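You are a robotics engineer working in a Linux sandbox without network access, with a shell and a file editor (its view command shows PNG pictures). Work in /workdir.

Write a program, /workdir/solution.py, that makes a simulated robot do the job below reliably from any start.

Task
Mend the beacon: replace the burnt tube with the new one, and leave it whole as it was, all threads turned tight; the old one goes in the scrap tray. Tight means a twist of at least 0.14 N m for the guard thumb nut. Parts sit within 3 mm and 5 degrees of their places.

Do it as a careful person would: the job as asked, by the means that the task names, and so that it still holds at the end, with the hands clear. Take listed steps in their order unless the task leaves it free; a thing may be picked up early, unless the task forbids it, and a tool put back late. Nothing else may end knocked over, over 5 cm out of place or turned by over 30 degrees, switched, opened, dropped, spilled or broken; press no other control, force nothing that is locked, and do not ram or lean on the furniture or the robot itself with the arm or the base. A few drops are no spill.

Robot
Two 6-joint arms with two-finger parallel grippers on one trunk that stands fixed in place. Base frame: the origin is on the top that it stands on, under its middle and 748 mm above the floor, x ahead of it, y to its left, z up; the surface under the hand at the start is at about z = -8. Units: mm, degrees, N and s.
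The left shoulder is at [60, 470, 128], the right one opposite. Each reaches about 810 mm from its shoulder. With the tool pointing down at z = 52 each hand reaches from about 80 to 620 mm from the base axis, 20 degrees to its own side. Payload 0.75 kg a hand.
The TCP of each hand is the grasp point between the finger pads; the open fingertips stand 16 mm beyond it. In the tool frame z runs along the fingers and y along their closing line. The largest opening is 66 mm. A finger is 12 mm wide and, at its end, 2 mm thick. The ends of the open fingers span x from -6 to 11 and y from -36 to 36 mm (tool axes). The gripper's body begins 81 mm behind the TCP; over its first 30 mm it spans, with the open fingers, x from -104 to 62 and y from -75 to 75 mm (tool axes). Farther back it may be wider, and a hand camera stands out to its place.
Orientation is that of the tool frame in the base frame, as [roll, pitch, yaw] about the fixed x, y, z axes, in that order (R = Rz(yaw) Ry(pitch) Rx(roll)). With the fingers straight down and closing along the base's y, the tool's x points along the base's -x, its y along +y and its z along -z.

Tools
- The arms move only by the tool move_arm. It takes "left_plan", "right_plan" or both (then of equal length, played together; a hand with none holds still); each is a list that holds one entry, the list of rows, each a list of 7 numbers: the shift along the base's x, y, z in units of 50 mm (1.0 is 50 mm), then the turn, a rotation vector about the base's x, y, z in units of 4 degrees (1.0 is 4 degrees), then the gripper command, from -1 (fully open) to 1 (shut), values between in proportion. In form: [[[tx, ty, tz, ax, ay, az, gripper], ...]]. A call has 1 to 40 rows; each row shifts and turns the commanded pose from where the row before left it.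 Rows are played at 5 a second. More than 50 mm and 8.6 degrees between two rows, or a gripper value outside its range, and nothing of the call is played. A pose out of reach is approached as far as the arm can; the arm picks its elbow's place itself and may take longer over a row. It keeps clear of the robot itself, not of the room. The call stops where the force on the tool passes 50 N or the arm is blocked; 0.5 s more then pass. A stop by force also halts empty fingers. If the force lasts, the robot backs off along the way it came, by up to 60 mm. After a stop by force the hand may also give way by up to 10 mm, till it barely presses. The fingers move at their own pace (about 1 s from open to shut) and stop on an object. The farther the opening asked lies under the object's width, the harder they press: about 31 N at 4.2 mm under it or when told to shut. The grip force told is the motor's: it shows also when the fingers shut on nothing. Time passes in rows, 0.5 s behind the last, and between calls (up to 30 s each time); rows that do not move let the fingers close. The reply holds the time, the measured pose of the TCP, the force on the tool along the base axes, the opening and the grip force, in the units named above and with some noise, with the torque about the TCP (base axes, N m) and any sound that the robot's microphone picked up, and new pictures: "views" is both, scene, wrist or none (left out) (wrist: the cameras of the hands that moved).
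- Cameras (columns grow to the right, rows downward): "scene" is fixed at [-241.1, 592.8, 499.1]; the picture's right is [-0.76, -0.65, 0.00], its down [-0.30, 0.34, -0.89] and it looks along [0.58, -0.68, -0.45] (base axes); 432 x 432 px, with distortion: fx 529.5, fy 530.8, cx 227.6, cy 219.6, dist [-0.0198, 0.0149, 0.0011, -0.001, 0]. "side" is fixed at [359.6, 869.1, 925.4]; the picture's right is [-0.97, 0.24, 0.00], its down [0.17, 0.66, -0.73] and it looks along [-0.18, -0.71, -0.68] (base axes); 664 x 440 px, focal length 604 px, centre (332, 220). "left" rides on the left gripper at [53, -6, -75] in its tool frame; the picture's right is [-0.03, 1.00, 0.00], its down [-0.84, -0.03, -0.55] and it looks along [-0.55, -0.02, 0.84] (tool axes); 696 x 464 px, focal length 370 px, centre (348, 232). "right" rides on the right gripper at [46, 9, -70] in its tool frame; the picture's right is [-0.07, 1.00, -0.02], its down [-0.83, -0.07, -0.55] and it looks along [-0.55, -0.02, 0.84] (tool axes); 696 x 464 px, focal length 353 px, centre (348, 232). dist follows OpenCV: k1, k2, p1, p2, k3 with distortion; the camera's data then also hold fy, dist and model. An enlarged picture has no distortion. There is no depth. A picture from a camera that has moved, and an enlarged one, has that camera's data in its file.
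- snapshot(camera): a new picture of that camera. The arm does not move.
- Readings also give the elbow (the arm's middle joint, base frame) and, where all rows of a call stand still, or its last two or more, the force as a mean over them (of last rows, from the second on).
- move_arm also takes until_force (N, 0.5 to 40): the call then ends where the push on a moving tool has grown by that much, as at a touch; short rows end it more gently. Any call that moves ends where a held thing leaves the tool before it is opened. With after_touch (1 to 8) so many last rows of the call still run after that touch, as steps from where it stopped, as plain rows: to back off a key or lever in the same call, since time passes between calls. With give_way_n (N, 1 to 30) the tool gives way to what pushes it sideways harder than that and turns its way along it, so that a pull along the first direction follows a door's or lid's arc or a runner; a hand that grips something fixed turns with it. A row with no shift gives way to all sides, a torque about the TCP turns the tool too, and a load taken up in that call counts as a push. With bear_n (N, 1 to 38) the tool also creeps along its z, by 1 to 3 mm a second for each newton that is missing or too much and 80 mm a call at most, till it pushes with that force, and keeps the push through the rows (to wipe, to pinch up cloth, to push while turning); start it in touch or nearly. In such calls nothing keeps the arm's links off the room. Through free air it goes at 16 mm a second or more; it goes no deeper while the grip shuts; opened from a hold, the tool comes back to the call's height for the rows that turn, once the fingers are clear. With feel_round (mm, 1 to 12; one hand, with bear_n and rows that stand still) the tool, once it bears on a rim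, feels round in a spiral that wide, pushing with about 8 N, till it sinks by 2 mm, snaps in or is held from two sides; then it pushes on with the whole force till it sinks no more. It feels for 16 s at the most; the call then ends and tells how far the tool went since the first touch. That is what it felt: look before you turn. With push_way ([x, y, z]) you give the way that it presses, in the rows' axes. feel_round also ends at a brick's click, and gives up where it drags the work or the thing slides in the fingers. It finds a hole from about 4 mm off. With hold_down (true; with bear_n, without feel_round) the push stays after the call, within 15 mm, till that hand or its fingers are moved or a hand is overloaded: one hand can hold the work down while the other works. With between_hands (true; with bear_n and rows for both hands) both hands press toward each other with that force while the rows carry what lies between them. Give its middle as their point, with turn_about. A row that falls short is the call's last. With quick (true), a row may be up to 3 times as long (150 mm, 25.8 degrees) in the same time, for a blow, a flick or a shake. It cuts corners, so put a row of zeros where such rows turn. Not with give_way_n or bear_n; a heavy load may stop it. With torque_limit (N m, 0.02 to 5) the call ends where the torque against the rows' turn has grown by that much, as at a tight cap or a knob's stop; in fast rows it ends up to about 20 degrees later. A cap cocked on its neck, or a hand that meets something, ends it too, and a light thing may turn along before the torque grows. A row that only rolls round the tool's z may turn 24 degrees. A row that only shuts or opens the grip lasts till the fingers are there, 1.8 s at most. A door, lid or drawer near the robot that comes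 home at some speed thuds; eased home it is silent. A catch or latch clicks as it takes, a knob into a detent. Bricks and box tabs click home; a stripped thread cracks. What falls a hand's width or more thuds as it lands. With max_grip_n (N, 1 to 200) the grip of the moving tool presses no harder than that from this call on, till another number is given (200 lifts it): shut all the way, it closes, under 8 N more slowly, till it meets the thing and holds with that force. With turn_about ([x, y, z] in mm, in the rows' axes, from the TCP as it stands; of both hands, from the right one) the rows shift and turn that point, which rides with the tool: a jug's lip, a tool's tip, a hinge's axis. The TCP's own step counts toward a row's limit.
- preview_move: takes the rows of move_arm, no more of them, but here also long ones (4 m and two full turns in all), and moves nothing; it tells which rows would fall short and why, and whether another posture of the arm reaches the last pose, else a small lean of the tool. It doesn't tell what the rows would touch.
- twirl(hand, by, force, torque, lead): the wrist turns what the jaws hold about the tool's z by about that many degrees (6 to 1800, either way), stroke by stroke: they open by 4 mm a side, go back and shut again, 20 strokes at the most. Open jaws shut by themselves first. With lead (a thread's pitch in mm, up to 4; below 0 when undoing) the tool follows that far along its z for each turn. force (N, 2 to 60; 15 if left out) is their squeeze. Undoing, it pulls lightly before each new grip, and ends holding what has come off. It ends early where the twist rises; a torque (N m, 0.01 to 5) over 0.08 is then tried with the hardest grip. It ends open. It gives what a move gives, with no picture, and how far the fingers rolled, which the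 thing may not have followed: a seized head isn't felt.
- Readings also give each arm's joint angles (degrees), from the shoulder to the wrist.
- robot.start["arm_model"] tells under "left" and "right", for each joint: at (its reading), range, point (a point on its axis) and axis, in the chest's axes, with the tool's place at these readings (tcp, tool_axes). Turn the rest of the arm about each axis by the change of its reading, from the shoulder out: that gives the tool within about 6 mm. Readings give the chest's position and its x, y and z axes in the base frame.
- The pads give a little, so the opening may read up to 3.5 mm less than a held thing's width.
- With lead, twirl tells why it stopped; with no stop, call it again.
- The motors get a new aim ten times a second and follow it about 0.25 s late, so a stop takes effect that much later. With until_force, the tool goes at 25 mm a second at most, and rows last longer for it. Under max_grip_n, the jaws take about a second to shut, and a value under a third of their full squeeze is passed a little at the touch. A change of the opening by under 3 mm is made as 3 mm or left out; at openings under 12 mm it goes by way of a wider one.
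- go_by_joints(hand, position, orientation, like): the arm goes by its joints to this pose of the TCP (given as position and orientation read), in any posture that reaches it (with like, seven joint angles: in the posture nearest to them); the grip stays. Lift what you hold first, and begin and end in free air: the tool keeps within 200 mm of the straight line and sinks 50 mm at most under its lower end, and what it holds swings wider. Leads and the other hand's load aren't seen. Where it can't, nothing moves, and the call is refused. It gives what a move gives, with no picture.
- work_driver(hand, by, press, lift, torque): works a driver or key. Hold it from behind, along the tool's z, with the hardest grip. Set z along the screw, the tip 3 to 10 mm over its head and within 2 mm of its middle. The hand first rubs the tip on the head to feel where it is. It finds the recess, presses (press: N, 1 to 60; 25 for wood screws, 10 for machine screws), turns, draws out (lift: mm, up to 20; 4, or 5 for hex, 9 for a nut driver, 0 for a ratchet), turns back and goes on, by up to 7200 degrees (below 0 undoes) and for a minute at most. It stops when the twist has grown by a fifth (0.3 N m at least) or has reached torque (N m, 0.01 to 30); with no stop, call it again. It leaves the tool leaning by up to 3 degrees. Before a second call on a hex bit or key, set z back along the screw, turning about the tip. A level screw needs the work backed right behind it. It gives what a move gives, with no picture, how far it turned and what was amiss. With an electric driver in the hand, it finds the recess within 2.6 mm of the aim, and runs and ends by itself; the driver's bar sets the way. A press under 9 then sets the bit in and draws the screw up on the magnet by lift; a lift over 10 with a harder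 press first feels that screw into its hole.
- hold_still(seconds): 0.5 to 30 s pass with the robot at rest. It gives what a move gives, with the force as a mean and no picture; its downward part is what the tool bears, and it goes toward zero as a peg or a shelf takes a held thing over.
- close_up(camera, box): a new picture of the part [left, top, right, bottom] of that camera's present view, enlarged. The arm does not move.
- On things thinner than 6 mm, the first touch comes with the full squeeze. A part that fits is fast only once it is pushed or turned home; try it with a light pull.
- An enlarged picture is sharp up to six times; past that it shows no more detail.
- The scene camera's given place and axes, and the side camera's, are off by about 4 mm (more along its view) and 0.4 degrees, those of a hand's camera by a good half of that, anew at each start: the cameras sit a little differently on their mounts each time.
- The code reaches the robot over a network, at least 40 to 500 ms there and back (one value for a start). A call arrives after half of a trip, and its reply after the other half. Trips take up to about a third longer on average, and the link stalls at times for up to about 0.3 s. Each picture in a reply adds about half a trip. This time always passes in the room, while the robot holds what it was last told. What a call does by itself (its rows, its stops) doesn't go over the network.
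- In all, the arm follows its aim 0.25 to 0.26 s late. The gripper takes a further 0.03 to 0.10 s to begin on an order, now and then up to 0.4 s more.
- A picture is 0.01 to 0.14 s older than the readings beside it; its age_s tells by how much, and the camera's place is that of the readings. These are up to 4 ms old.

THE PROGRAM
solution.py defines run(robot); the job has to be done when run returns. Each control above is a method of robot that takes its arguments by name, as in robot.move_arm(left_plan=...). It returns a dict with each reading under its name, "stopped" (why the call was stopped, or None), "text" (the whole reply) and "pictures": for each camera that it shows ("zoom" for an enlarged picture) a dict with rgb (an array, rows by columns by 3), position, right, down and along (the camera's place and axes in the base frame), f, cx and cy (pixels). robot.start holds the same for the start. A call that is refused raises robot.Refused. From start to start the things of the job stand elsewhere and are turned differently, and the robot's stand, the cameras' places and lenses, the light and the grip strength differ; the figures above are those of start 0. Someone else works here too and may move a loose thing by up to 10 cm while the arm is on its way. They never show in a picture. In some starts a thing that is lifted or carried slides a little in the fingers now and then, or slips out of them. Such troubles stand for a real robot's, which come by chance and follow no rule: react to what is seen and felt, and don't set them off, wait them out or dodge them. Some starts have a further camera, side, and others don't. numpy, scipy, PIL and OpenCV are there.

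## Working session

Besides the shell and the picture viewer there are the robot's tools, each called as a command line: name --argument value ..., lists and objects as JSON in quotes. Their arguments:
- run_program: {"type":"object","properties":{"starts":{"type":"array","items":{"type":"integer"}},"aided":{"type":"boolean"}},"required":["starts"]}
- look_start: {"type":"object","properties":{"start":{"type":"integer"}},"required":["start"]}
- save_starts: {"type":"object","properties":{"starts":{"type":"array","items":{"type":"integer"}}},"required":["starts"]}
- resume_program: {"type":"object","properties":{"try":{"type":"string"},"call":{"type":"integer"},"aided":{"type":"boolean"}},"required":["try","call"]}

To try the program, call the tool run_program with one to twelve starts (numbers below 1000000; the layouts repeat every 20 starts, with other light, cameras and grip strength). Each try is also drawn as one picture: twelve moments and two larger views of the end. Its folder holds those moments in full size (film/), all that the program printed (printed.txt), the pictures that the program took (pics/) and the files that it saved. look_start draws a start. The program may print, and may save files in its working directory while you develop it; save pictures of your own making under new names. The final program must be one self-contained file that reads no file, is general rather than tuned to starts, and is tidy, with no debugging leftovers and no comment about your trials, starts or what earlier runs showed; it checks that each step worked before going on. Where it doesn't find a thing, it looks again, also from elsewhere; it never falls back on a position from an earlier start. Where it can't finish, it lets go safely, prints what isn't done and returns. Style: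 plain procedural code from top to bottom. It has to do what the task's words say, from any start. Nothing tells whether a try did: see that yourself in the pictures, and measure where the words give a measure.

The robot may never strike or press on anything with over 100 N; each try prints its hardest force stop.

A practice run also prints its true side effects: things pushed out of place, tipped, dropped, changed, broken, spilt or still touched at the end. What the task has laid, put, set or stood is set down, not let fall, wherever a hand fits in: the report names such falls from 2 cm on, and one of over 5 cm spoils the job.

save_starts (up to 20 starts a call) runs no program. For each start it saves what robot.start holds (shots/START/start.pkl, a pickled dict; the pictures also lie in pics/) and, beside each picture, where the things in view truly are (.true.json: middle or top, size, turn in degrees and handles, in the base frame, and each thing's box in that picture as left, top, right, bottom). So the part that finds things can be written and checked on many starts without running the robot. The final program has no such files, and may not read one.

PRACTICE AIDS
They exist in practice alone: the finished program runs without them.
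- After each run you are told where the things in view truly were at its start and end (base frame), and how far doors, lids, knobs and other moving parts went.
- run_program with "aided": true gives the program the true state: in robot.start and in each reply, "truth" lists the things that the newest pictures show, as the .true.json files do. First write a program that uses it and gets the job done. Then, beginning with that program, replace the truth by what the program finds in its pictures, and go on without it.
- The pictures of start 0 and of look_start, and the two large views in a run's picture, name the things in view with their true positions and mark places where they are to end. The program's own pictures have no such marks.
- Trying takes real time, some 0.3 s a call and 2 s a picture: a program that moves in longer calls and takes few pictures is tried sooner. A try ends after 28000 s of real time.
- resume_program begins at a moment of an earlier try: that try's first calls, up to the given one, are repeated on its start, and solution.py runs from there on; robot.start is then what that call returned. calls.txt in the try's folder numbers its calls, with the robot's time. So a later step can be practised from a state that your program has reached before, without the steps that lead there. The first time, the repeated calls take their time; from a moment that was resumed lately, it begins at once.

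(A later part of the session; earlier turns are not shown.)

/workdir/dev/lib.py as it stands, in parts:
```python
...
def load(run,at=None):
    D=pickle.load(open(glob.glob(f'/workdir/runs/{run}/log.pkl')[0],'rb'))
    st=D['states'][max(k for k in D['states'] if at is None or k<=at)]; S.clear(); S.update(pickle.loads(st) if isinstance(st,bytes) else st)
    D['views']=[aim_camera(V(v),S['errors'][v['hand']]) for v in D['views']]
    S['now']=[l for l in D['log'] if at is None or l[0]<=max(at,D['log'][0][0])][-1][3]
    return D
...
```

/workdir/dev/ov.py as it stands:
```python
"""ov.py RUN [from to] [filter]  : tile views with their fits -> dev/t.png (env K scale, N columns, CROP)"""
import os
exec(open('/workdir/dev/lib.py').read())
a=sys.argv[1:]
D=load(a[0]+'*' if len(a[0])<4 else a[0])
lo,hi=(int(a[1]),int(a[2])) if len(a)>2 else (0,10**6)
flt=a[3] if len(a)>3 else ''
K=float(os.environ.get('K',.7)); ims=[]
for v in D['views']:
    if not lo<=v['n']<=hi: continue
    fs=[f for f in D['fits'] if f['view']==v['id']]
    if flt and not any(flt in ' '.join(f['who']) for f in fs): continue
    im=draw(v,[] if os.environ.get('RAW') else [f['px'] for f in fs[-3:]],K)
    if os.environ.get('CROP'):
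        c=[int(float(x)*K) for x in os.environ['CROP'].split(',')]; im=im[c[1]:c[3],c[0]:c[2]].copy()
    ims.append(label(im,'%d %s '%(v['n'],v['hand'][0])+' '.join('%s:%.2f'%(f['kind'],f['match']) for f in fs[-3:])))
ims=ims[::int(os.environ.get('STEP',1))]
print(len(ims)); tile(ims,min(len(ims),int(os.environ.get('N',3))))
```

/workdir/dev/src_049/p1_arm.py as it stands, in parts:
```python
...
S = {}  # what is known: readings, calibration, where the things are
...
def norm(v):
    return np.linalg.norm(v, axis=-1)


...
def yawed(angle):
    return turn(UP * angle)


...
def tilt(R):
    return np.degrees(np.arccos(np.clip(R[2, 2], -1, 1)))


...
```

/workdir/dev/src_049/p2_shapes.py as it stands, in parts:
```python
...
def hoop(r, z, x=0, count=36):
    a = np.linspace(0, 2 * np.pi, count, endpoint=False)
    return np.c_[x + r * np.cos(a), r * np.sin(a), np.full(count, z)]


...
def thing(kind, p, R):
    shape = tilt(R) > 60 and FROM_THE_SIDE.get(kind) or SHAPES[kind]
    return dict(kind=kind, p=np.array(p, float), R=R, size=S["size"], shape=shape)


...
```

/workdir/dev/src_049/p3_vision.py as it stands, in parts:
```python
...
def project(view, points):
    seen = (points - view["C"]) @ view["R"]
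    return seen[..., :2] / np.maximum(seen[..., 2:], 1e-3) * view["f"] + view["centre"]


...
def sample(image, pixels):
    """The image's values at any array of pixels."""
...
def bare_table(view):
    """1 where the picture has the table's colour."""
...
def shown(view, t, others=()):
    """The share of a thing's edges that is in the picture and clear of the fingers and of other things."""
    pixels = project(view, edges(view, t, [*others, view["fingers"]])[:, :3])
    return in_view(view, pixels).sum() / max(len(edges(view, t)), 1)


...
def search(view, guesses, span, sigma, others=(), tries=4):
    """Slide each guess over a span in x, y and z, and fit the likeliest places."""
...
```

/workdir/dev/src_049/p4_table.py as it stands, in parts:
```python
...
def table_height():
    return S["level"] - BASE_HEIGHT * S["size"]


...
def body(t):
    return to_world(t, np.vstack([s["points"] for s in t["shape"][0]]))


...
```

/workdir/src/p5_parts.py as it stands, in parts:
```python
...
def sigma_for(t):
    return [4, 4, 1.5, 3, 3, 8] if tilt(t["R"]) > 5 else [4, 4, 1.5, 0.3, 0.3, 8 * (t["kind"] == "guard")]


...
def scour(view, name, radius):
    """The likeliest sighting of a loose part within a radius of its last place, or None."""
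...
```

View /workdir/runs/050_start82/film.png

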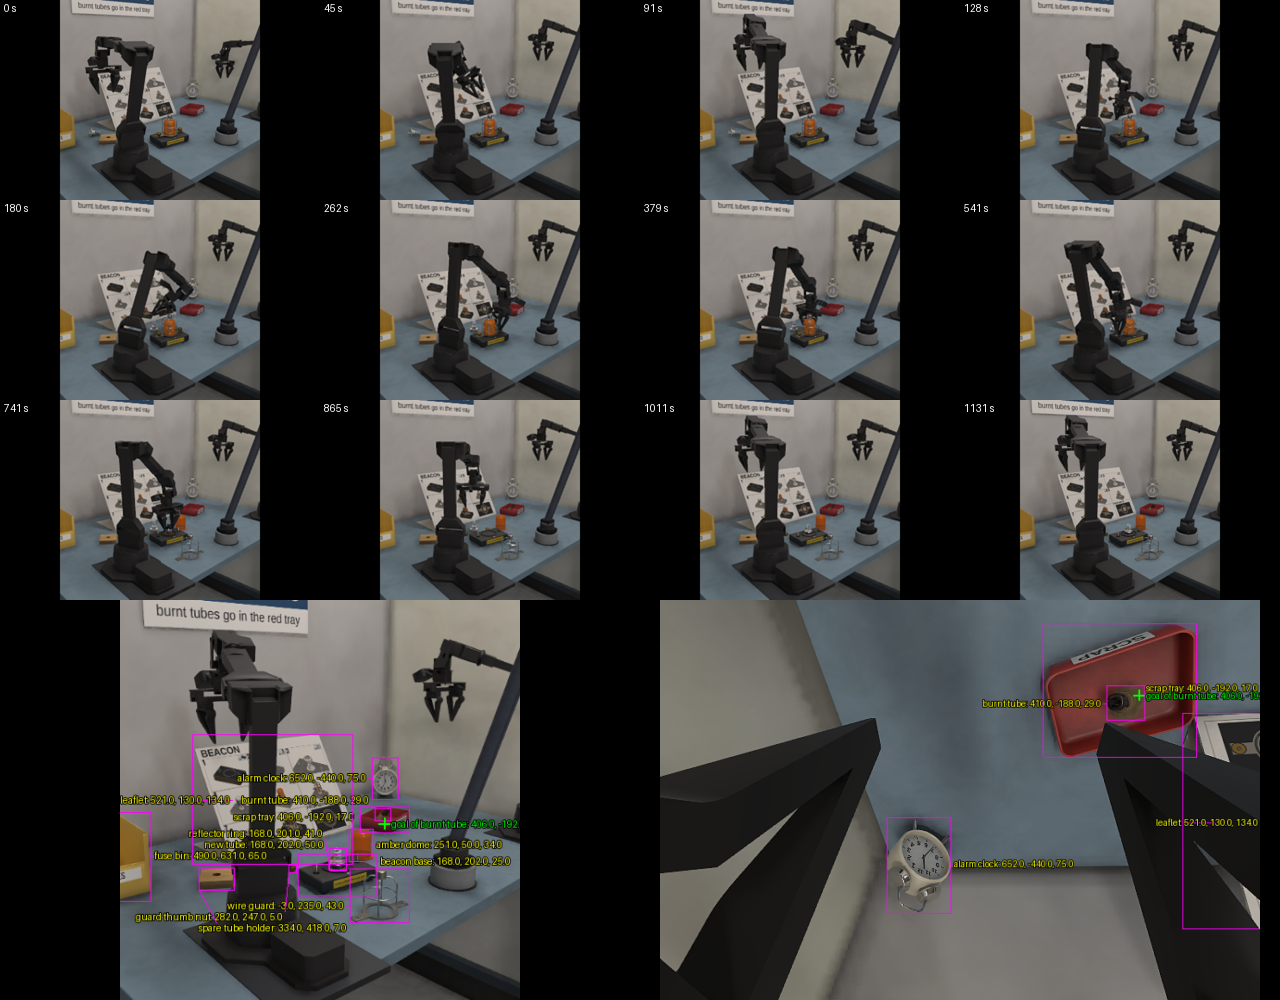

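```bash
cd /workdir; python - <<'E'
exec(open('/workdir/dev/lib.py').read())
D=load('050_start82')
last=None
for v in D['views']:
    for t in v['truth']:
        if 'lens' in t['name'] and v['n']>420 and (t['centre'],t.get('tilt'))!=last:
            print(v['n'],t['centre'],t.get('tilt')); last=(t['centre'],t.get('tilt'))
print([v['n'] for v in D['views'] if v['n']>420 and any('lens' in t['name'] for t in v['truth'])])
for k,t in S['things'].items(): print(k,t['p'])
for f in D['fits']:
    if 420<f['n'] and f['kind']=='lens' and f['match']>.42: print(f['n'],f['kind'],f['p'].round(1),round(tilt(f['R']),1),round(f['match'],2),f['who'][-2:])
E
RAW=1 K=.6 N=3 python dev/ov.py 050_start82 630 660
```

```text
426 [314.0, 304.0, 27.0] 0
636 [242.0, 329.0, 27.0] 0
[426, 532, 535, 547, 550, 575, 589, 592, 603, 605, 621, 628, 636, 638, 640, 642, 644, 646, 651, 653, 655, 657, 659, 679, 685, 691, 697]
base [166.35 204.88  28.67]
tray [ 410.   -190.     -3.67]
first nut [264.41 130.8   -4.68]
second nut [280.12 250.49  -5.12]
guard [ -4.42 235.31  -4.1 ]
dome [251.27  54.7   -4.3 ]
lens [310.42 309.85  -3.28]
426 lens [310.4 309.8  -3.3] 0.1 0.54 ['take_off', 'see']
638 lens [211.  216.4  50.7] 90.6 0.5 ['scour', 'search_rests']
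638 lens [216.5 247.5  18.6] 92.1 0.52 ['scour', 'search_rests']
638 lens [215.  259.6  51.2] 91.2 0.52 ['scour', 'search_rests']
638 lens [159.7 297.7  18.4] 89.6 0.47 ['scour', 'search_rests']
638 lens [243.1 327.   -3.3] 0.1 0.43 ['scour', 'search_rests']
638 lens [319.3 385.4  18.5] 88.2 0.47 ['scour', 'search_rests']
638 lens [350.8 438.9  18.8] 88.1 0.46 ['scour', 'search_rests']
638 lens [350.8 438.9  18.8] 88.1 0.47 ['scour', 'search_rests']
638 lens [430.7 187.1  18.7] 87.6 0.55 ['scour', 'search_rests']
638 lens [418.7 289.   19.1] 87.0 0.53 ['scour', 'search_rests']
638 lens [465.6 309.5  -2.9] 0.0 0.42 ['scour', 'search_rests']
638 lens [418.  342.1  18.6] 90.1 0.53 ['scour', 'search_rests']
640 lens [193.8 215.1  18.8] 90.9 0.43 ['scour', 'search_rests']
642 lens [237.5 333.1  -4. ] 0.0 0.43 ['scour', 'search_rests']
642 lens [237.6 333.2  -4.2] 0.0 0.44 ['scour', 'search_rests']
642 lens [345.1 386.8  18.5] 91.4 0.56 ['scour', 'search_rests']
642 lens [321.7 384.3  18.2] 89.7 0.5 ['scour', 'search_rests']
642 lens [350.2 433.4  18.1] 91.6 0.51 ['scour', 'search_rests']
642 lens [448.2 221.   -3.6] 0.0 0.78 ['scour', 'search_rests']
642 lens [457.5 221.6  18.5] 89.9 0.91 ['scour', 'search_rests']
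642 lens [421.5 219.4  -3.5] 0.0 0.72 ['scour', 'search_rests']
642 lens [426.1 242.7  18.6] 93.2 0.7 ['scour', 'search_rests']
642 lens [421.8 300.2  18.1] 87.0 0.63 ['scour', 'search_rests']
644 lens [180.2 212.1  -3.8] 0.0 0.47 ['scour', 'search_rests']
644 lens [182.3 142.9  18.6] 90.6 0.5 ['scour', 'search_rests']
644 lens [195.8 194.4  50.6] 91.0 0.6 ['scour', 'search_rests']
644 lens [180.1 256.6  -3.7] 0.0 0.55 ['scour', 'search_rests']
644 lens [203.6 285.9  18.3] 90.2 0.68 ['scour', 'search_rests']
644 lens [194.6 280.6  29. ] 0.0 0.53 ['scour', 'search_rests']
644 lens [213.8 301.6  50.8] 89.6 0.56 ['scour', 'search_rests']
644 lens [436.3 158.4  -3.1] 0.0 0.45 ['scour', 'search_rests']
644 lens [433.5 189.   18.9] 89.7 0.61 ['scour', 'search_rests']
644 lens [438.7 251.8  -3.3] 0.0 0.65 ['scour', 'search_rests']
644 lens [480.8 289.1  18.8] 90.1 0.54 ['scour', 'search_rests']
646 lens [168.  189.7  -3.1] 0.0 0.49 ['scour', 'search_rests']
646 lens [189.3 187.5  18.2] 89.0 0.47 ['scour', 'search_rests']
651 lens [239.2  25.1  18.3] 89.4 0.56 ['scour', 'search_rests']
651 lens [255.   56.8  -3.5] 0.1 0.58 ['scour', 'search_rests']
651 lens [252.9  22.6  18.6] 89.1 0.53 ['scour', 'search_rests']
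651 lens [232.9 347.3  -3.6] 0.0 0.42 ['scour', 'search_rests']
651 lens [352.4 392.6  18.7] 89.1 0.46 ['scour', 'search_rests']
651 lens [352.4 392.7  18.6] 89.1 0.47 ['scour', 'search_rests']
651 lens [352.7 392.6  18.5] 88.4 0.47 ['scour', 'search_rests']
651 lens [364.5 412.4  18.5] 88.0 0.53 ['scour', 'search_rests']
651 lens [436.9  41.3  -3.9] 0.0 0.45 ['scour', 'search_rests']
651 lens [434.7   6.7  18.4] 90.1 0.57 ['scour', 'search_rests']
651 lens [436.6  41.5  -3.8] 0.0 0.45 ['scour', 'search_rests']
651 lens [446.3  60.3  18.3] 90.3 0.82 ['scour', 'search_rests']
651 lens [461.7 136.5  -3.7] 0.0 0.49 ['scour', 'search_rests']
651 lens [439.   97.3  18.3] 90.3 0.5 ['scour', 'search_rests']
651 lens [461.6 181.2  -3.9] 0.0 0.52 ['scour', 'search_rests']
651 lens [433.4 197.6  18.6] 90.2 0.6 ['scour', 'search_rests']
651 lens [436.5 220.7  -3.8] 0.1 0.44 ['scour', 'search_rests']
651 lens [470.8 225.4  18.6] 90.3 0.52 ['scour', 'search_rests']
651 lens [519.7 306.5  18.6] 90.1 0.46 ['scour', 'search_rests']
653 lens [138.1 128.7  50.8] 88.7 0.42 ['scour', 'search_rests']
653 lens [155.1 202.8  -3.4] 0.1 0.44 ['scour', 'search_rests']
653 lens [132.2 175.3  50.8] 91.5 0.45 ['scour', 'search_rests']
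653 lens [185.5 127.8  18.5] 88.6 0.53 ['scour', 'search_rests']
653 lens [182.5 126.4  50.9] 88.6 0.56 ['scour', 'search_rests']
653 lens [166.  215.9  -3.9] 0.0 0.44 ['scour', 'search_rests']
653 lens [188.8 185.9  18.8] 88.4 0.57 ['scour', 'search_rests']
653 lens [185.7 183.7  51. ] 91.3 0.54 ['scour', 'search_rests']
653 lens [166.1 216.   -4.1] 0.0 0.44 ['scour', 'search_rests']
653 lens [158.6 261.5  17.9] 90.6 0.48 ['scour', 'search_rests']
653 lens [154.7 245.6  51.2] 90.1 0.44 ['scour', 'search_rests']
653 lens [237.5  24.   18.6] 90.8 0.45 ['scour', 'search_rests']
653 lens [243.   60.3  -3.2] 0.0 0.63 ['scour', 'search_rests']
653 lens [226.6  66.5  18.4] 92.8 0.45 ['scour', 'search_rests']
653 lens [352.5 280.   18.5] 90.1 0.65 ['scour', 'search_rests']
653 lens [323.1 304.8  18.4] 90.0 0.45 ['scour', 'search_rests']
653 lens [335.4 389.4  18.3] 89.2 0.79 ['scour', 'search_rests']
653 lens [363.2 -63.8  18.4] 90.2 0.42 ['scour', 'search_rests']
653 lens [463.9 -57.1  18.6] 91.4 0.7 ['scour', 'search_rests']
653 lens [465.2  39.8  -3.2] 0.0 0.56 ['scour', 'search_rests']
653 lens [460.7  -0.2  18.5] 88.1 0.66 ['scour', 'search_rests']
653 lens [465.2  39.8  -3.2] 0.0 0.56 ['scour', 'search_rests']
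653 lens [441.7  61.9  18.2] 91.5 0.62 ['scour', 'search_rests']
653 lens [439.4 162.1  18.3] 90.9 0.53 ['scour', 'search_rests']
653 lens [447.2 225.4  -3.4] 0.0 0.47 ['scour', 'search_rests']
653 lens [431.6 200.4  18.2] 87.5 0.58 ['scour', 'search_rests']
653 lens [447.  226.6  -3.6] 0.0 0.47 ['scour', 'search_rests']
655 lens [121.9 153.   18.5] 88.9 0.45 ['scour', 'search_rests']
655 lens [133.4 186.4  50.9] 90.5 0.51 ['scour', 'search_rests']
655 lens [139.8 190.1  18.9] 87.8 0.46 ['scour', 'search_rests']
655 lens [117.5 203.8  50.9] 92.2 0.55 ['scour', 'search_rests']
655 lens [125.  261.6  18.5] 89.1 0.46 ['scour', 'search_rests']
655 lens [175.1 243.   51. ] 90.6 0.56 ['scour', 'search_rests']
655 lens [188.8 129.5  18.8] 91.4 0.56 ['scour', 'search_rests']
655 lens [177.5 183.1  51. ] 92.0 0.57 ['scour', 'search_rests']
655 lens [182.7 217.2  -3.8] 0.0 0.45 ['scour', 'search_rests']
655 lens [186.9 215.   18.6] 87.5 0.42 ['scour', 'search_rests']
655 lens [177.6 183.2  50.8] 92.0 0.58 ['scour', 'search_rests']
655 lens [182.7 217.2  -3.9] 0.0 0.45 ['scour', 'search_rests']
655 lens [182.4 259.1  18.3] 90.4 0.45 ['scour', 'search_rests']
655 lens [181.6 257.4  50.6] 91.4 0.59 ['scour', 'search_rests']
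655 lens [264.2 -97.6  18.1] 90.3 0.88 ['scour', 'search_rests']
655 lens [276.5 -62.7  -3.6] 0.1 0.7 ['scour', 'search_rests']
655 lens [254.3 -42.   18.5] 89.8 0.8 ['scour', 'search_rests']
655 lens [282.1  43.3  18.6] 88.6 0.45 ['scour', 'search_rests']
655 lens [257.5 249.3  18.5] 89.6 0.5 ['scour', 'search_rests']
655 lens [286.8 297.3  18.4] 90.4 0.52 ['scour', 'search_rests']
655 lens [278.2 -63.2  -3.8] 0.1 0.72 ['scour', 'search_rests']
655 lens [310.4 -78.1  18.2] 90.8 0.88 ['scour', 'search_rests']
655 lens [307.3 286.   18.5] 89.9 0.5 ['scour', 'search_rests']
657 lens [-41.4 -63.8  18.3] 89.9 0.6 ['scour', 'search_rests']
657 lens [-36.5 -58.9  18.3] 89.5 0.63 ['scour', 'search_rests']
657 lens [-17.7  28.1  -3.8] 0.0 0.43 ['scour', 'search_rests']
657 lens [-38.6   9.7  18.2] 90.5 0.51 ['scour', 'search_rests']
657 lens [-53.1  47.7  -3.7] 0.0 0.43 ['scour', 'search_rests']
657 lens [-26.4 239.   -3.6] 0.0 0.43 ['scour', 'search_rests']
657 lens [-35.4 246.4  18.1] 91.8 0.56 ['scour', 'search_rests']
657 lens [-25.5 -32.3  18.4] 89.4 0.47 ['scour', 'search_rests']
657 lens [31.8 11.2 18.1] 90.0 0.49 ['scour', 'search_rests']
657 lens [-31.6 218.   18.6] 89.3 0.43 ['scour', 'search_rests']
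657 lens [  3.1 226.9  -3.8] 0.1 0.54 ['scour', 'search_rests']
657 lens [-27.2 238.6  18.4] 86.7 0.61 ['scour', 'search_rests']
657 lens [ 14.  377.4  17.8] 91.3 0.45 ['scour', 'search_rests']
657 lens [ 16.6 377.4  17.8] 91.3 0.47 ['scour', 'search_rests']
657 lens [132.2  19.6  -3.5] 0.0 0.42 ['scour', 'search_rests']
657 lens [137.9 -15.8  18.5] 89.8 0.68 ['scour', 'search_rests']
657 lens [117.7 153.   18.5] 89.1 0.57 ['scour', 'search_rests']
657 lens [171.1 152.3  50.7] 91.6 0.54 ['scour', 'search_rests']
657 lens [138.6 186.2  -3.7] 0.0 0.43 ['scour', 'search_rests']
657 lens [140.2 188.4  18.6] 89.6 0.54 ['scour', 'search_rests']
657 lens [156.9 193.8  28.8] 0.0 0.49 ['scour', 'search_rests']
657 lens [115.8 195.6  50.8] 87.6 0.47 ['scour', 'search_rests']
657 lens [180.6 259.8  18.4] 91.6 0.58 ['scour', 'search_rests']
657 lens [176.1 250.5  50.8] 91.9 0.53 ['scour', 'search_rests']
657 lens [131.6 332.8  -3.7] 0.0 0.55 ['scour', 'search_rests']
657 lens [148.9 357.3  18.5] 89.7 0.45 ['scour', 'search_rests']
657 lens [219.4  19.8  -3.6] 0.0 0.5 ['scour', 'search_rests']
657 lens [177.1   6.4  18.3] 89.9 0.93 ['scour', 'search_rests']
657 lens [182.4 151.1  -3.9] 0.0 0.46 ['scour', 'search_rests']
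657 lens [178.7 149.6  18.6] 90.2 0.52 ['scour', 'search_rests']
657 lens [178.9 132.   50.8] 90.7 0.55 ['scour', 'search_rests']
657 lens [168.6 193.7  -3.6] 0.0 0.48 ['scour', 'search_rests']
657 lens [192.7 186.1  18.8] 90.5 0.54 ['scour', 'search_rests']
657 lens [157.  194.   28.8] 0.0 0.49 ['scour', 'search_rests']
657 lens [180.7 189.6  50.9] 90.8 0.58 ['scour', 'search_rests']
657 lens [180.6 259.8  18.4] 91.5 0.58 ['scour', 'search_rests']
657 lens [253.2 -24.3  18.3] 89.4 0.9 ['scour', 'search_rests']
657 lens [220.3  19.   -3.7] 0.0 0.5 ['scour', 'search_rests']
657 lens [232.9  67.2  -3.9] 0.0 0.5 ['scour', 'search_rests']
657 lens [280.4  36.2  19.7] 88.8 0.46 ['scour', 'search_rests']
659 lens [117.3 153.   18.2] 90.0 0.54 ['scour', 'search_rests']
659 lens [180.3 158.9  50.9] 88.5 0.48 ['scour', 'search_rests']
659 lens [162.3 199.6  -3.3] 0.1 0.59 ['scour', 'search_rests']
659 lens [163.1 216.1  28.6] 0.1 0.58 ['scour', 'search_rests']
659 lens [180.2 159.   50.9] 88.5 0.47 ['scour', 'search_rests']
659 lens [143.1 280.8  18.7] 87.9 0.51 ['scour', 'search_rests']
659 lens [163.  216.1  28.6] 0.1 0.51 ['scour', 'search_rests']
659 lens [148.5 278.7  50.9] 91.4 0.51 ['scour', 'search_rests']
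659 lens [163.9 382.   18.6] 88.6 0.72 ['scour', 'search_rests']
659 lens [207.7 148.1  18.4] 92.2 0.6 ['scour', 'search_rests']
659 lens [151.4 160.5  50.8] 90.0 0.48 ['scour', 'search_rests']
659 lens [163.  200.3  -3.8] 0.1 0.69 ['scour', 'search_rests']
659 lens [188.2 189.   18.6] 89.0 0.57 ['scour', 'search_rests']
659 lens [163.1 216.1  28.6] 0.1 0.54 ['scour', 'search_rests']
659 lens [208.1 198.   51.2] 91.3 0.53 ['scour', 'search_rests']
659 lens [196.4 276.5  18.4] 92.9 0.56 ['scour', 'search_rests']
659 lens [211.  251.3  51. ] 91.3 0.51 ['scour', 'search_rests']
659 lens [260.8  23.   19. ] 88.0 0.5 ['scour', 'search_rests']
659 lens [260.7  23.2  19.2] 87.7 0.51 ['scour', 'search_rests']
659 lens [303.3  89.5  -3.8] 0.0 0.52 ['scour', 'search_rests']
659 lens [288.4 110.1  18.3] 90.2 0.7 ['scour', 'search_rests']
659 lens [292.7 398.8  -3.5] 0.0 0.57 ['scour', 'search_rests']
659 lens [286.  378.3  18.5] 89.7 0.5 ['scour', 'search_rests']
659 lens [342.9 436.5  18.4] 90.2 0.5 ['scour', 'search_rests']
659 lens [339.8  77.2  18.5] 89.8 0.98 ['scour', 'search_rests']
659 lens [433.4  35.2  -3.6] 0.0 0.55 ['scour', 'search_rests']
659 lens [438.3 122.4  18. ] 89.5 0.56 ['scour', 'search_rests']
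659 lens [459.5 122.6  -3.9] 0.0 0.44 ['scour', 'search_rests']
659 lens [438.3 122.9  18. ] 89.1 0.56 ['scour', 'search_rests']
659 lens [432.3 199.3  18. ] 89.2 0.62 ['scour', 'search_rests']
659 lens [418.9 248.1  18.2] 90.5 0.45 ['scour', 'search_rests']
659 lens [434.5 328.7  18.3] 89.8 0.44 ['scour', 'search_rests']
659 lens [488.7 343.8  18.1] 91.1 0.45 ['scour', 'search_rests']
661 lens [322.4 385.2  18.3] 88.8 0.6 ['scour', 'search_rests']
661 lens [351.2 434.6  18.4] 91.9 0.6 ['scour', 'search_rests']
661 lens [287.1 468.7  -3.7] 0.1 0.65 ['scour', 'search_rests']
661 lens [351.2 434.6  18.4] 92.1 0.6 ['scour', 'search_rests']
661 lens [389.3 577.5  -3.9] 0.0 0.43 ['scour', 'search_rests']
661 lens [385.2 561.9  18.7] 88.4 0.44 ['scour', 'search_rests']
661 lens [396.7 588.1  -3.4] 0.1 0.56 ['scour', 'search_rests']
661 lens [378.7 570.6  18.4] 90.9 0.43 ['scour', 'search_rests']
661 lens [443.  133.5  -3.3] 0.0 0.46 ['scour', 'search_rests']
661 lens [465.8  88.2  18.4] 89.3 0.55 ['scour', 'search_rests']
661 lens [433.7 183.9  18.8] 89.5 0.57 ['scour', 'search_rests']
661 lens [431.9 259.9  -3.9] 0.1 0.42 ['scour', 'search_rests']
661 lens [452.5 310.1  -3.5] 0.0 0.47 ['scour', 'search_rests']
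661 lens [420.8 342.   18.5] 89.9 0.52 ['scour', 'search_rests']
661 lens [397.1 588.6  -3.8] 0.0 0.57 ['scour', 'search_rests']
661 lens [461.9 330.4  18.4] 89.0 0.62 ['scour', 'search_rests']
661 lens [483.  549.4  -3.6] 0.0 0.55 ['scour', 'search_rests']
661 lens [503.6 583.1  18.5] 90.0 0.6 ['scour', 'search_rests']
663 lens [ 386.4 -216.    18.4] 90.1 0.45 ['scour', 'search_rests']
663 lens [ 382.1 -153.2   18.5] 89.0 0.46 ['scour', 'search_rests']
663 lens [ 381.9 -259.4   18.5] 89.1 0.43 ['scour', 'search_rests']
663 lens [ 398.5 -125.    18.4] 91.3 0.48 ['scour', 'search_rests']
663 lens [ 434.9 -134.    18.5] 89.5 0.47 ['scour', 'search_rests']
663 lens [434.9 -73.4  18.6] 89.3 0.56 ['scour', 'search_rests']
663 lens [479.2 -35.1  18.4] 89.9 0.47 ['scour', 'search_rests']
663 lens [593.4 -56.6  18.4] 90.5 0.53 ['scour', 'search_rests']
665 lens [212.6 145.4  18.5] 91.7 0.98 ['scour', 'search_rests']
665 lens [189.3 135.3  29. ] 0.0 0.52 ['scour', 'search_rests']
665 lens [206.9 108.6  50.8] 88.5 1.0 ['scour', 'search_rests']
665 lens [247.5  41.3  -3.5] 0.1 0.47 ['scour', 'search_rests']
665 lens [252.7  17.3  18.8] 90.9 0.57 ['scour', 'search_rests']
665 lens [262.   58.2  -3.5] 0.0 0.48 ['scour', 'search_rests']
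665 lens [261.2  71.8  18.8] 88.1 0.56 ['scour', 'search_rests']
665 lens [324.3  17.4  18.6] 89.6 0.59 ['scour', 'search_rests']
665 lens [297.5  16.3  18.4] 89.6 0.55 ['scour', 'search_rests']
665 lens [ 363.4 -286.    -3.7] 0.0 0.45 ['scour', 'search_rests']
665 lens [ 380.2 -238.8   18. ] 90.4 0.48 ['scour', 'search_rests']
665 lens [ 410.8 -145.8   18.4] 90.2 0.42 ['scour', 'search_rests']
665 lens [ 383.1 -147.7   18.5] 90.3 0.44 ['scour', 'search_rests']
665 lens [374.1  60.6  18.4] 89.7 0.57 ['scour', 'search_rests']
665 lens [ 390.5 -260.    18.8] 90.5 0.47 ['scour', 'search_rests']
665 lens [ 420.  -126.8   19.1] 90.1 0.51 ['scour', 'search_rests']
665 lens [ 437.  -133.    18.4] 89.4 0.47 ['scour', 'search_rests']
665 lens [455.1 -18.6  -3.7] 0.0 0.62 ['scour', 'search_rests']
665 lens [446.6 -41.   18.6] 89.6 0.65 ['scour', 'search_rests']
665 lens [457.2 -13.8  -3.5] 0.0 0.64 ['scour', 'search_rests']
665 lens [434.4 -20.8  18.4] 90.6 0.67 ['scour', 'search_rests']
665 lens [464.   36.4  -3.6] 0.1 0.47 ['scour', 'search_rests']
665 lens [443.8  28.2  18.4] 90.1 0.55 ['scour', 'search_rests']
665 lens [472.7 -59.1  -3.8] 0.0 0.6 ['scour', 'search_rests']
665 lens [455.3 -50.7  18.7] 91.0 0.67 ['scour', 'search_rests']
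667 lens [179.7 147.1  18.4] 90.6 0.56 ['scour', 'search_rests']
667 lens [136.5 129.4  51.2] 89.8 0.47 ['scour', 'search_rests']
667 lens [179.8 147.1  18.3] 90.6 0.55 ['scour', 'search_rests']
667 lens [179.1 152.   51.4] 89.8 0.59 ['scour', 'search_rests']
667 lens [183.8 198.7  -3.5] 0.0 0.59 ['scour', 'search_rests']
667 lens [194.6 189.1  18.6] 90.3 0.58 ['scour', 'search_rests']
667 lens [174.8 179.3  28.9] 0.0 0.52 ['scour', 'search_rests']
667 lens [167.7 210.1  50.9] 90.3 0.76 ['scour', 'search_rests']
667 lens [253.8  37.9  -3.8] 0.0 0.67 ['scour', 'search_rests']
667 lens [279.5  51.8  18.5] 89.6 0.66 ['scour', 'search_rests']
667 lens [253.6  37.8  -3.6] 0.0 0.69 ['scour', 'search_rests']
667 lens [279.5  51.8  18.5] 89.6 0.67 ['scour', 'search_rests']
667 lens [240.3 139.8  18.3] 89.6 0.71 ['scour', 'search_rests']
667 lens [299.4  69.9  18.6] 89.9 0.58 ['scour', 'search_rests']
667 lens [ 398.7 -146.1   18.6] 90.6 0.51 ['scour', 'search_rests']
667 lens [ 406.6 -135.4   18. ] 90.6 0.45 ['scour', 'search_rests']
669 lens [-25.7 -24.2  18.6] 87.7 0.49 ['scour', 'search_rests']
669 lens [-25.5 -16.5  18.5] 88.9 0.53 ['scour', 'search_rests']
669 lens [-22.2  39.   -3.7] 0.0 0.52 ['scour', 'search_rests']
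669 lens [108.8 -46.4  18.4] 89.4 0.59 ['scour', 'search_rests']
669 lens [109.3 -45.6  18.2] 90.8 0.57 ['scour', 'search_rests']
669 lens [111.6 104.   51. ] 89.8 0.42 ['scour', 'search_rests']
669 lens [231.4  15.9  18.4] 90.0 0.59 ['scour', 'search_rests']
669 lens [ 391.1 -218.4   18.4] 89.9 0.46 ['scour', 'search_rests']
669 lens [ 405.7 -145.6   18. ] 90.8 0.45 ['scour', 'search_rests']
669 lens [ 386.7 -127.5   18. ] 88.4 0.44 ['scour', 'search_rests']
671 lens [246.9  27.4  -3.7] 0.0 0.59 ['scour', 'search_rests']
671 lens [229.4  57.5  18.5] 88.8 0.73 ['scour', 'search_rests']
671 lens [ 278.6 -115.    18.5] 89.5 0.55 ['scour', 'search_rests']
671 lens [293.  -59.4  18.4] 90.3 0.5 ['scour', 'search_rests']
671 lens [ 409.3 -270.8   18.6] 93.0 0.48 ['scour', 'search_rests']
671 lens [ 402.8 -145.5   -3.5] 0.0 0.46 ['scour', 'search_rests']
671 lens [ 353.9 -164.2   18.6] 89.8 0.52 ['scour', 'search_rests']
671 lens [ 355.3 -116.7   18.1] 89.8 0.51 ['scour', 'search_rests']
671 lens [400.3 -50.8  18.4] 90.2 0.57 ['scour', 'search_rests']
671 lens [ 440.  -240.8   18.5] 89.7 0.48 ['scour', 'search_rests']
671 lens [ 403.2 -145.3   -3.8] 0.0 0.46 ['scour', 'search_rests']
671 lens [ 431.8 -135.5   18.3] 91.5 0.49 ['scour', 'search_rests']
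671 lens [ 403.1 -145.2   -3.8] 0.0 0.46 ['scour', 'search_rests']
671 lens [417.6 -92.1  18. ] 91.3 0.59 ['scour', 'search_rests']
671 lens [435.5 -84.4  18.4] 90.2 0.45 ['scour', 'search_rests']
673 lens [ 402.7 -271.8   18.7] 91.6 0.42 ['scour', 'search_rests']
673 lens [ 400.6 -145.    18.8] 90.8 0.47 ['scour', 'search_rests']
673 lens [ 400.8 -109.6   18.1] 88.8 0.54 ['scour', 'search_rests']
673 lens [ 465.3 -224.3   18.5] 91.1 0.44 ['scour', 'search_rests']
673 lens [ 396.4 -144.8   18.4] 87.4 0.45 ['scour', 'search_rests']
673 lens [447.8 -98.3  19. ] 89.7 0.77 ['scour', 'search_rests']
673 lens [450.9 -50.2  -3.6] 0.0 0.56 ['scour', 'search_rests']
673 lens [443.2 -41.9  18.4] 89.8 0.78 ['scour', 'search_rests']
673 lens [ 463.7 -194.8   18.4] 90.1 0.46 ['scour', 'search_rests']
673 lens [488.8 -69.8  18.7] 89.3 0.72 ['scour', 'search_rests']
673 lens [ 546.8 -145.9   -3.6] 0.1 0.45 ['scour', 'search_rests']
673 lens [ 543.9 -147.4   18.5] 89.6 0.56 ['scour', 'search_rests']
675 lens [465.2 -54.1  18.3] 90.8 0.46 ['scour', 'search_rests']
677 lens [174.6 148.8  18.1] 88.0 0.56 ['scour', 'search_rests']
677 lens [181.1 158.5  51.1] 88.8 0.45 ['scour', 'search_rests']
679 lens [172.6 130.   50.9] 88.6 0.51 ['scour', 'search_rests']
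681 lens [153.4 150.3  18.9] 91.6 0.59 ['scour', 'search_rests']
681 lens [152.8 141.   51.6] 89.4 0.51 ['scour', 'search_rests']
683 lens [183.9 204.4  50.5] 91.6 0.45 ['look_closely', 'see']
683 lens [169.1 200.2  -3.1] 0.1 0.65 ['scour', 'search_rests']
683 lens [174.5 149.6  18.6] 89.0 0.46 ['scour', 'search_rests']
683 lens [181.  150.   50.4] 89.8 0.5 ['scour', 'search_rests']
685 lens [192.2 186.5  17.6] 91.9 0.43 ['scour', 'search_rests']
685 lens [173.2 137.   50.6] 90.9 0.49 ['scour', 'search_rests']
687 lens [153.3 150.1  18.3] 91.0 0.54 ['scour', 'search_rests']
687 lens [155.7 164.4  51.1] 91.5 0.54 ['scour', 'search_rests']
689 lens [174.3 149.4  18.6] 88.9 0.47 ['scour', 'search_rests']
689 lens [179.9 163.7  51. ] 88.2 0.48 ['scour', 'search_rests']
691 lens [175.1 192.6  50.4] 91.3 0.43 ['look_closely', 'see']
691 lens [173.8 149.7  18.8] 91.3 0.52 ['scour', 'search_rests']
691 lens [175.1 192.6  50.4] 89.0 0.5 ['scour', 'search_rests']
693 lens [190.9 155.8  -3.7] 0.0 0.43 ['scour', 'search_rests']
693 lens [153.6 150.   18.3] 90.9 0.56 ['scour', 'search_rests']
693 lens [155.8 163.5  51.4] 91.3 0.51 ['scour', 'search_rests']
695 lens [174.6 149.3  18.7] 89.0 0.45 ['scour', 'search_rests']
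695 lens [182.  148.2  50.1] 90.5 0.54 ['scour', 'search_rests']
697 lens [173.8 135.9  50.9] 89.7 0.53 ['look_closely', 'see']
697 lens [192.  186.4  18.2] 89.9 0.46 ['scour', 'search_rests']
697 lens [176.5 192.4  50.7] 88.5 0.49 ['scour', 'search_rests']
699 lens [153.2 149.8  18.2] 92.0 0.57 ['scour', 'search_rests']
699 lens [213.5 161.   51.3] 88.4 0.52 ['scour', 'search_rests']
12
```

View /workdir/dev/t.png

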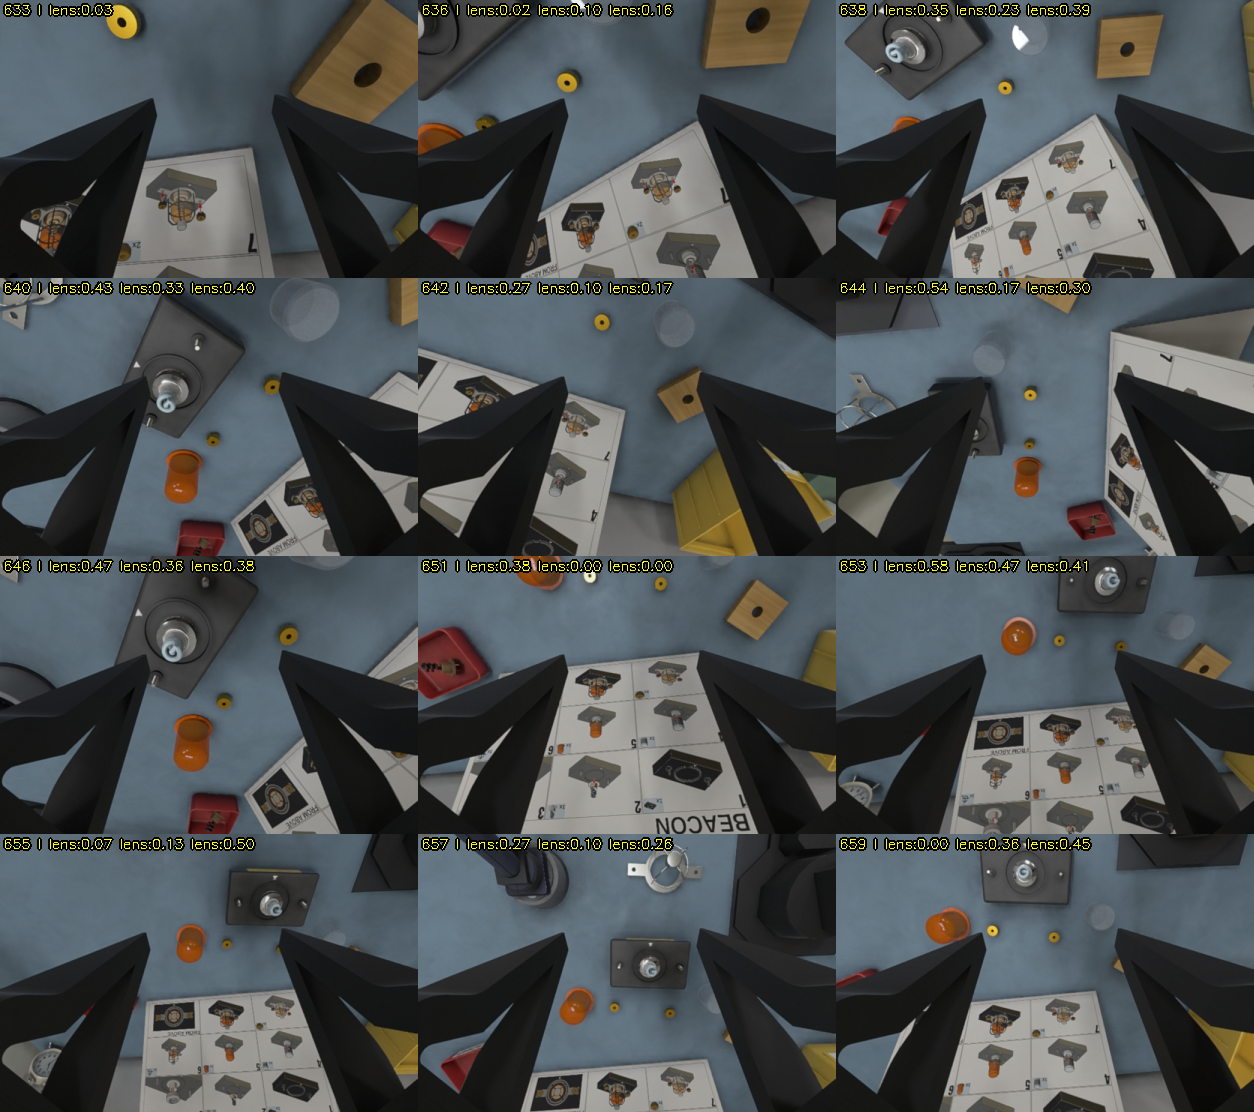

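```bash
cd /workdir; nproc; cat > dev/lens1.py <<'E'
exec(open('/workdir/dev/lib.py').read())
from multiprocessing import Pool
def one(r):
    try: D=load(r)
    except Exception: return r,None
    if 'level' not in S: return r,None
    out=[]
    for v in D['views']:
        T=[t for t in v['truth'] or [] if 'lens' in t['name'] and t['centre'][2]<table_height()+42 and not t.get('tilt')]
        if not T: continue
        t=thing('lens',np.r_[T[0]['centre'][:2],table_height()],np.eye(3))
        d=norm(t['p']-v['C'])
        if d>420 or shown(v,t)<.85 or v['width']<55: continue
        row=[d]
        for g,bl,sh in ((1,0,0),(2,.8,1),(3,1.,1)):
            im=cv2.GaussianBlur(v['image'],(0,0),bl) if bl else v['image']
            w={k:v[k] for k in ('C','R','f','centre','fingers','hand')}; w['image']=im*g
            u=dict(t,shape=([dict(t['shape'][0][0],shade=sh)],[]))
            s=search(w,[u],[10,10,0],sigma_for(u)); row.append(s['match'])
            # empty table nearby
            best=0
            for off in hoop(70,0,count=4):
                e=dict(u,p=u['p']+off)
                px=project(v,body(e))
                if shown(v,e)>.95 and sample(bare_table(v),np.vstack([px+o[:2] for o in hoop(22,0,count=6)])).min()>.9:
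                    best=max(best,search(w,[e],[10,10,0],sigma_for(u))['match'])
            row.append(best)
        out.append(row)
    return r,np.array(out)
if __name__=='__main__':
    runs=[r.split('/')[-1] for p in sys.argv[1:] for r in sorted(glob.glob('/workdir/runs/%s_*'%p))]
    for r,o in Pool(4).map(one,runs):
        if o is not None and len(o): print(r,len(o),'true min',o[:,1::2].min(0),'med',np.median(o[:,1::2],0),'false max',o[:,2::2].max(0))
E
time OMP_NUM_THREADS=1 python dev/lens1.py 044 046 050
```

```text
2
044_start28 5 true min [0.53 0.23 0.21] med [0.56 0.29 0.31] false max [0.02 0.07 0.14]
044_start29 2 true min [0.6  0.51 0.57] med [0.61 0.55 0.58] false max [0. 0. 0.]
044_start31 3 true min [0.77 0.31 0.28] med [0.79 0.31 0.32] false max [0. 0. 0.]
044_start32 3 true min [0.6  0.19 0.2 ] med [0.63 0.2  0.21] false max [0.05 0.06 0.07]
044_start33 3 true min [0.57 0.32 0.35] med [0.67 0.49 0.5 ] false max [0. 0. 0.]
044_start37 4 true min [0.43 0.18 0.21] med [0.6  0.51 0.52] false max [0. 0. 0.]
044_start39 1 true min [0.85 0.87 0.87] med [0.85 0.87 0.87] false max [0. 0. 0.]
044_start44 3 true min [0.64 0.37 0.38] med [0.75 0.42 0.42] false max [0. 0. 0.]
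044_start50 2 true min [0.74 0.28 0.23] med [0.77 0.29 0.27] false max [0. 0. 0.]
044_start58 2 true min [0.74 0.77 0.81] med [0.77 0.8  0.83] false max [0. 0. 0.]
046_start61 3 true min [0.47 0.48 0.5 ] med [0.72 0.67 0.68] false max [0. 0. 0.]
046_start62 1 true min [0.66 0.44 0.43] med [0.66 0.44 0.43] false max [0. 0. 0.]
046_start66 2 true min [0.8  0.33 0.3 ] med [0.8  0.35 0.32] false max [0. 0. 0.]
046_start67 2 true min [0.64 0.65 0.65] med [0.68 0.7  0.69] false max [0. 0. 0.]
046_start69 2 true min [0.74 0.29 0.29] med [0.77 0.31 0.31] false max [0. 0. 0.]
046_start70 2 true min [0.83 0.83 0.84] med [0.83 0.85 0.85] false max [0. 0. 0.]
046_start72 2 true min [0.5  0.57 0.62] med [0.52 0.6  0.65] false max [0. 0. 0.]
046_start75 2 true min [0.79 0.33 0.33] med [0.81 0.34 0.34] false max [0. 0. 0.]
046_start76 3 true min [0.62 0.44 0.46] med [0.72 0.47 0.49] false max [0. 0. 0.]
046_start77 3 true min [0.67 0.47 0.51] med [0.69 0.53 0.53] false max [0. 0. 0.]
050_start81 2 true min [0.64 0.68 0.67] med [0.66 0.71 0.72] false max [0. 0. 0.]
050_start82 7 true min [0.33 0.2  0.22] med [0.43 0.54 0.63] false max [0.   0.04 0.11]
050_start83 3 true min [0.49 0.39 0.42] med [0.58 0.58 0.64] false max [0. 0. 0.]
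050_start85 3 true min [0.44 0.18 0.2 ] med [0.57 0.55 0.56] false max [0. 0. 0.]
050_start86 4 true min [0.59 0.26 0.26] med [0.82 0.38 0.42] false max [0.   0.01 0.04]
050_start88 5 true min [0.57 0.53 0.57] med [0.74 0.66 0.64] false max [0. 0. 0.]
050_start91 2 true min [0.72 0.52 0.5 ] med [0.72 0.52 0.51] false max [0. 0. 0.]
050_start93 6 true min [0.69 0.21 0.21] med [0.75 0.39 0.38] false max [0. 0. 0.]
050_start94 5 true min [0.51 0.31 0.35] med [0.57 0.35 0.42] false max [0.   0.01 0.03]
050_start97 3 true min [0.69 0.23 0.26] med [0.72 0.36 0.33] false max [0. 0. 0.]
050_start98 2 true min [0.78 0.65 0.66] med [0.79 0.74 0.74] false max [0. 0. 0.]
real	0m12.196s
user	0m20.938s
sys	0m2.322s
```

```bash
cd /workdir; sed -i 's/((1,0,0),(2,.8,1),(3,1.,1))/((1,0,0),(1.6,0,0),(2.5,.8,0),(4,1.1,0))/' dev/lens1.py; OMP_NUM_THREADS=1 python dev/lens1.py 044 046 050 | cut -c5- | sed 's/true min//; s/false max/F/'
```

```text
start28 5  [0.53 0.64 0.61 0.56] med [0.56 0.67 0.7  0.72] F [0.02 0.1  0.13 0.21]
start29 2  [0.6  0.71 0.74 0.73] med [0.61 0.73 0.78 0.77] F [0. 0. 0. 0.]
start31 3  [0.77 0.78 0.73 0.7 ] med [0.79 0.81 0.76 0.71] F [0. 0. 0. 0.]
start32 3  [0.6  0.66 0.62 0.6 ] med [0.63 0.68 0.66 0.62] F [0.05 0.08 0.11 0.17]
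start33 3  [0.57 0.71 0.73 0.72] med [0.67 0.79 0.82 0.78] F [0. 0. 0. 0.]
start37 4  [0.43 0.66 0.75 0.76] med [0.6  0.75 0.81 0.84] F [0. 0. 0. 0.]
start39 1  [0.85 0.87 0.87 0.88] med [0.85 0.87 0.87 0.88] F [0. 0. 0. 0.]
start44 3  [0.64 0.76 0.68 0.67] med [0.75 0.79 0.75 0.76] F [0. 0. 0. 0.]
start50 2  [0.74 0.82 0.79 0.74] med [0.77 0.84 0.82 0.77] F [0. 0. 0. 0.]
start58 2  [0.74 0.81 0.86 0.8 ] med [0.77 0.83 0.87 0.86] F [0. 0. 0. 0.]
start61 3  [0.47 0.67 0.71 0.77] med [0.72 0.82 0.85 0.85] F [0. 0. 0. 0.]
start62 1  [0.66 0.73 0.76 0.64] med [0.66 0.73 0.76 0.64] F [0. 0. 0. 0.]
start66 2  [0.8  0.8  0.74 0.69] med [0.8  0.8  0.74 0.7 ] F [0. 0. 0. 0.]
start67 2  [0.64 0.8  0.78 0.73] med [0.68 0.84 0.82 0.79] F [0. 0. 0. 0.]
start69 2  [0.74 0.8  0.8  0.78] med [0.77 0.82 0.82 0.79] F [0. 0. 0. 0.]
start70 2  [0.83 0.87 0.85 0.74] med [0.83 0.87 0.86 0.77] F [0. 0. 0. 0.]
start72 2  [0.5  0.69 0.77 0.59] med [0.52 0.71 0.77 0.65] F [0. 0. 0. 0.]
start75 2  [0.79 0.79 0.79 0.76] med [0.81 0.81 0.79 0.77] F [0. 0. 0. 0.]
start76 3  [0.62 0.73 0.73 0.68] med [0.72 0.74 0.77 0.74] F [0. 0. 0. 0.]
start77 3  [0.67 0.81 0.78 0.74] med [0.69 0.83 0.79 0.76] F [0. 0. 0. 0.]
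start81 2  [0.64 0.79 0.75 0.65] med [0.66 0.79 0.76 0.69] F [0. 0. 0. 0.]
start82 7  [0.33 0.57 0.61 0.61] med [0.43 0.63 0.71 0.72] F [0.   0.02 0.08 0.16]
start83 3  [0.49 0.66 0.64 0.68] med [0.58 0.66 0.7  0.74] F [0. 0. 0. 0.]
start85 3  [0.44 0.58 0.6  0.62] med [0.57 0.59 0.62 0.77] F [0. 0. 0. 0.]
start86 4  [0.59 0.76 0.72 0.71] med [0.82 0.91 0.87 0.87] F [0.   0.01 0.02 0.09]
start88 5  [0.57 0.74 0.75 0.75] med [0.74 0.8  0.82 0.78] F [0. 0. 0. 0.]
start91 2  [0.72 0.79 0.74 0.74] med [0.72 0.8  0.76 0.76] F [0. 0. 0. 0.]
start93 6  [0.69 0.84 0.76 0.71] med [0.75 0.88 0.84 0.82] F [0. 0. 0. 0.]
start94 5  [0.51 0.67 0.68 0.7 ] med [0.57 0.7  0.72 0.74] F [0.   0.01 0.03 0.07]
start97 3  [0.69 0.82 0.75 0.72] med [0.72 0.82 0.76 0.73] F [0. 0. 0. 0.]
start98 2  [0.78 0.82 0.79 0.81] med [0.79 0.85 0.84 0.85] F [0. 0. 0. 0.]
```

```bash
cd /workdir; cat > dev/sc.py <<'E'
"""sc.py KINDS PREFIX...: how often scour finds a parked part that is believed 80 mm off"""
exec(open('/workdir/dev/lib.py').read())
from multiprocessing import Pool
NAMES={'lens':'lens','ring':'reflector','dome':'dome','guard':'wire guard','nut':'nut','tube':'new tube'}
kinds=sys.argv[1].split(',')
def one(r):
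    try: D=load(r)
    except Exception: return []
    out=[]; rg=np.random.RandomState(1); done={}
    for i in rg.permutation(len(D['views'])):
        v=D['views'][i]; st=D['states'].get(v['n'])
        if not st or 'fixed' not in st or 'tray' not in st['things'] or st['held'] or not v['truth']: continue
        for name,t in st['things'].items():
            k=t['kind']
            if k not in kinds or name=='burnt tube' or done.get(k,0)>=1: continue
            S.update(st); S['things']=dict(st['things'])
            if t['p'][2]>table_height()+15 or tilt(t['R'])>5: continue
            if not any(NAMES[k] in u['name'] and norm(np.array(u['centre'][:2])-t['p'][:2])<14 for u in v['truth']): continue
            d=norm(t['p']-v['C'])
            if not 215<d<450 or shown(v,t,[u for n,u in st['things'].items() if n!=name])<.85: continue
            done[k]=done.get(k,0)+1
            S['things'][name]=dict(t,p=t['p']+yawed(rg.rand()*360)[:,0]*80)
            t0=time.time(); u=scour(v,name,150)
            true=search(v,[t],[12,12,0],sigma_for(t))
            ok=u is not None and norm(u['p']-t['p'])<12 and tilt(u['R'])<10
            out.append((k,ok,r,v['n'],d,true['match'],None if u is None else (u['p'].round(),round(tilt(u['R'])),round(u['match'],2)),t['p'].round(),time.time()-t0))
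    return out
if __name__=='__main__':
    runs=[r.split('/')[-1] for p in sys.argv[2:] for r in sorted(glob.glob('/workdir/runs/%s_*'%p))]
    A=sum(Pool(2).map(one,runs,1),[])
    for k in kinds:
        B=[a for a in A if a[0]==k]; print(k,sum(a[1] for a in B),'/',len(B),'time %.1f'%np.mean([a[-1] for a in B]),'true match pct',np.percentile([a[5] for a in B],[0,10,50]))
        for a in [a for a in B if not a[1]][:8]: print('   ',a[2][4:],a[3],'d%.0f m%.2f'%a[4:6],a[6],a[7])
E
time OMP_NUM_THREADS=1 timeout 560 python dev/sc.py lens,ring,nut 044 046 050
```

```text
lens 13 / 16 time 7.1 true match pct [0.39 0.46 0.7 ]
    start29 673 d367 m0.39 (array([485.,  94.,  20.]), 88, np.float64(0.46)) [400. 130.  -6.]
    start83 505 d281 m0.46 (array([306., 312.,  18.]), 89, np.float64(0.61)) [132. 220.  -7.]
    start88 532 d275 m0.61 (array([162.,  48.,  45.]), 90, np.float64(0.64)) [160. 205. -12.]
ring 26 / 27 time 6.0 true match pct [0.5  0.7  0.81]
    start58 638 d278 m0.50 (array([289., 179.,  15.]), 90, np.float64(0.66)) [266. 144.  -4.]
nut 26 / 34 time 5.6 true match pct [0.68 0.76 0.84]
    start29 403 d259 m0.84 (array([249., 158.,   7.]), 90, np.float64(0.85)) [249. 163.  -4.]
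    start31 443 d252 m0.87 (array([109.,  82.,   7.]), 89, np.float64(0.95)) [114.  86.  -5.]
    start32 435 d241 m0.79 (array([343., 221.,   2.]), 90, np.float64(0.81)) [339. 221.  -9.]
    start33 616 d256 m0.73 (array([140., 142.,   5.]), 90, np.float64(0.76)) [143. 146.  -5.]
    start61 496 d252 m0.84 (array([ 297., -140.,    8.]), 91, np.float64(0.95)) [ 294. -141.   -2.]
    start67 728 d238 m0.68 (array([ 162., -130.,    4.]), 91, np.float64(0.76)) [ 160. -125.   -7.]
    start84 672 d235 m0.77 None [280. 129.  -5.]
    start88 581 d236 m0.88 None [311. 190. -11.]
real	4m0.243s
user	7m45.792s
sys	0m2.713s
```

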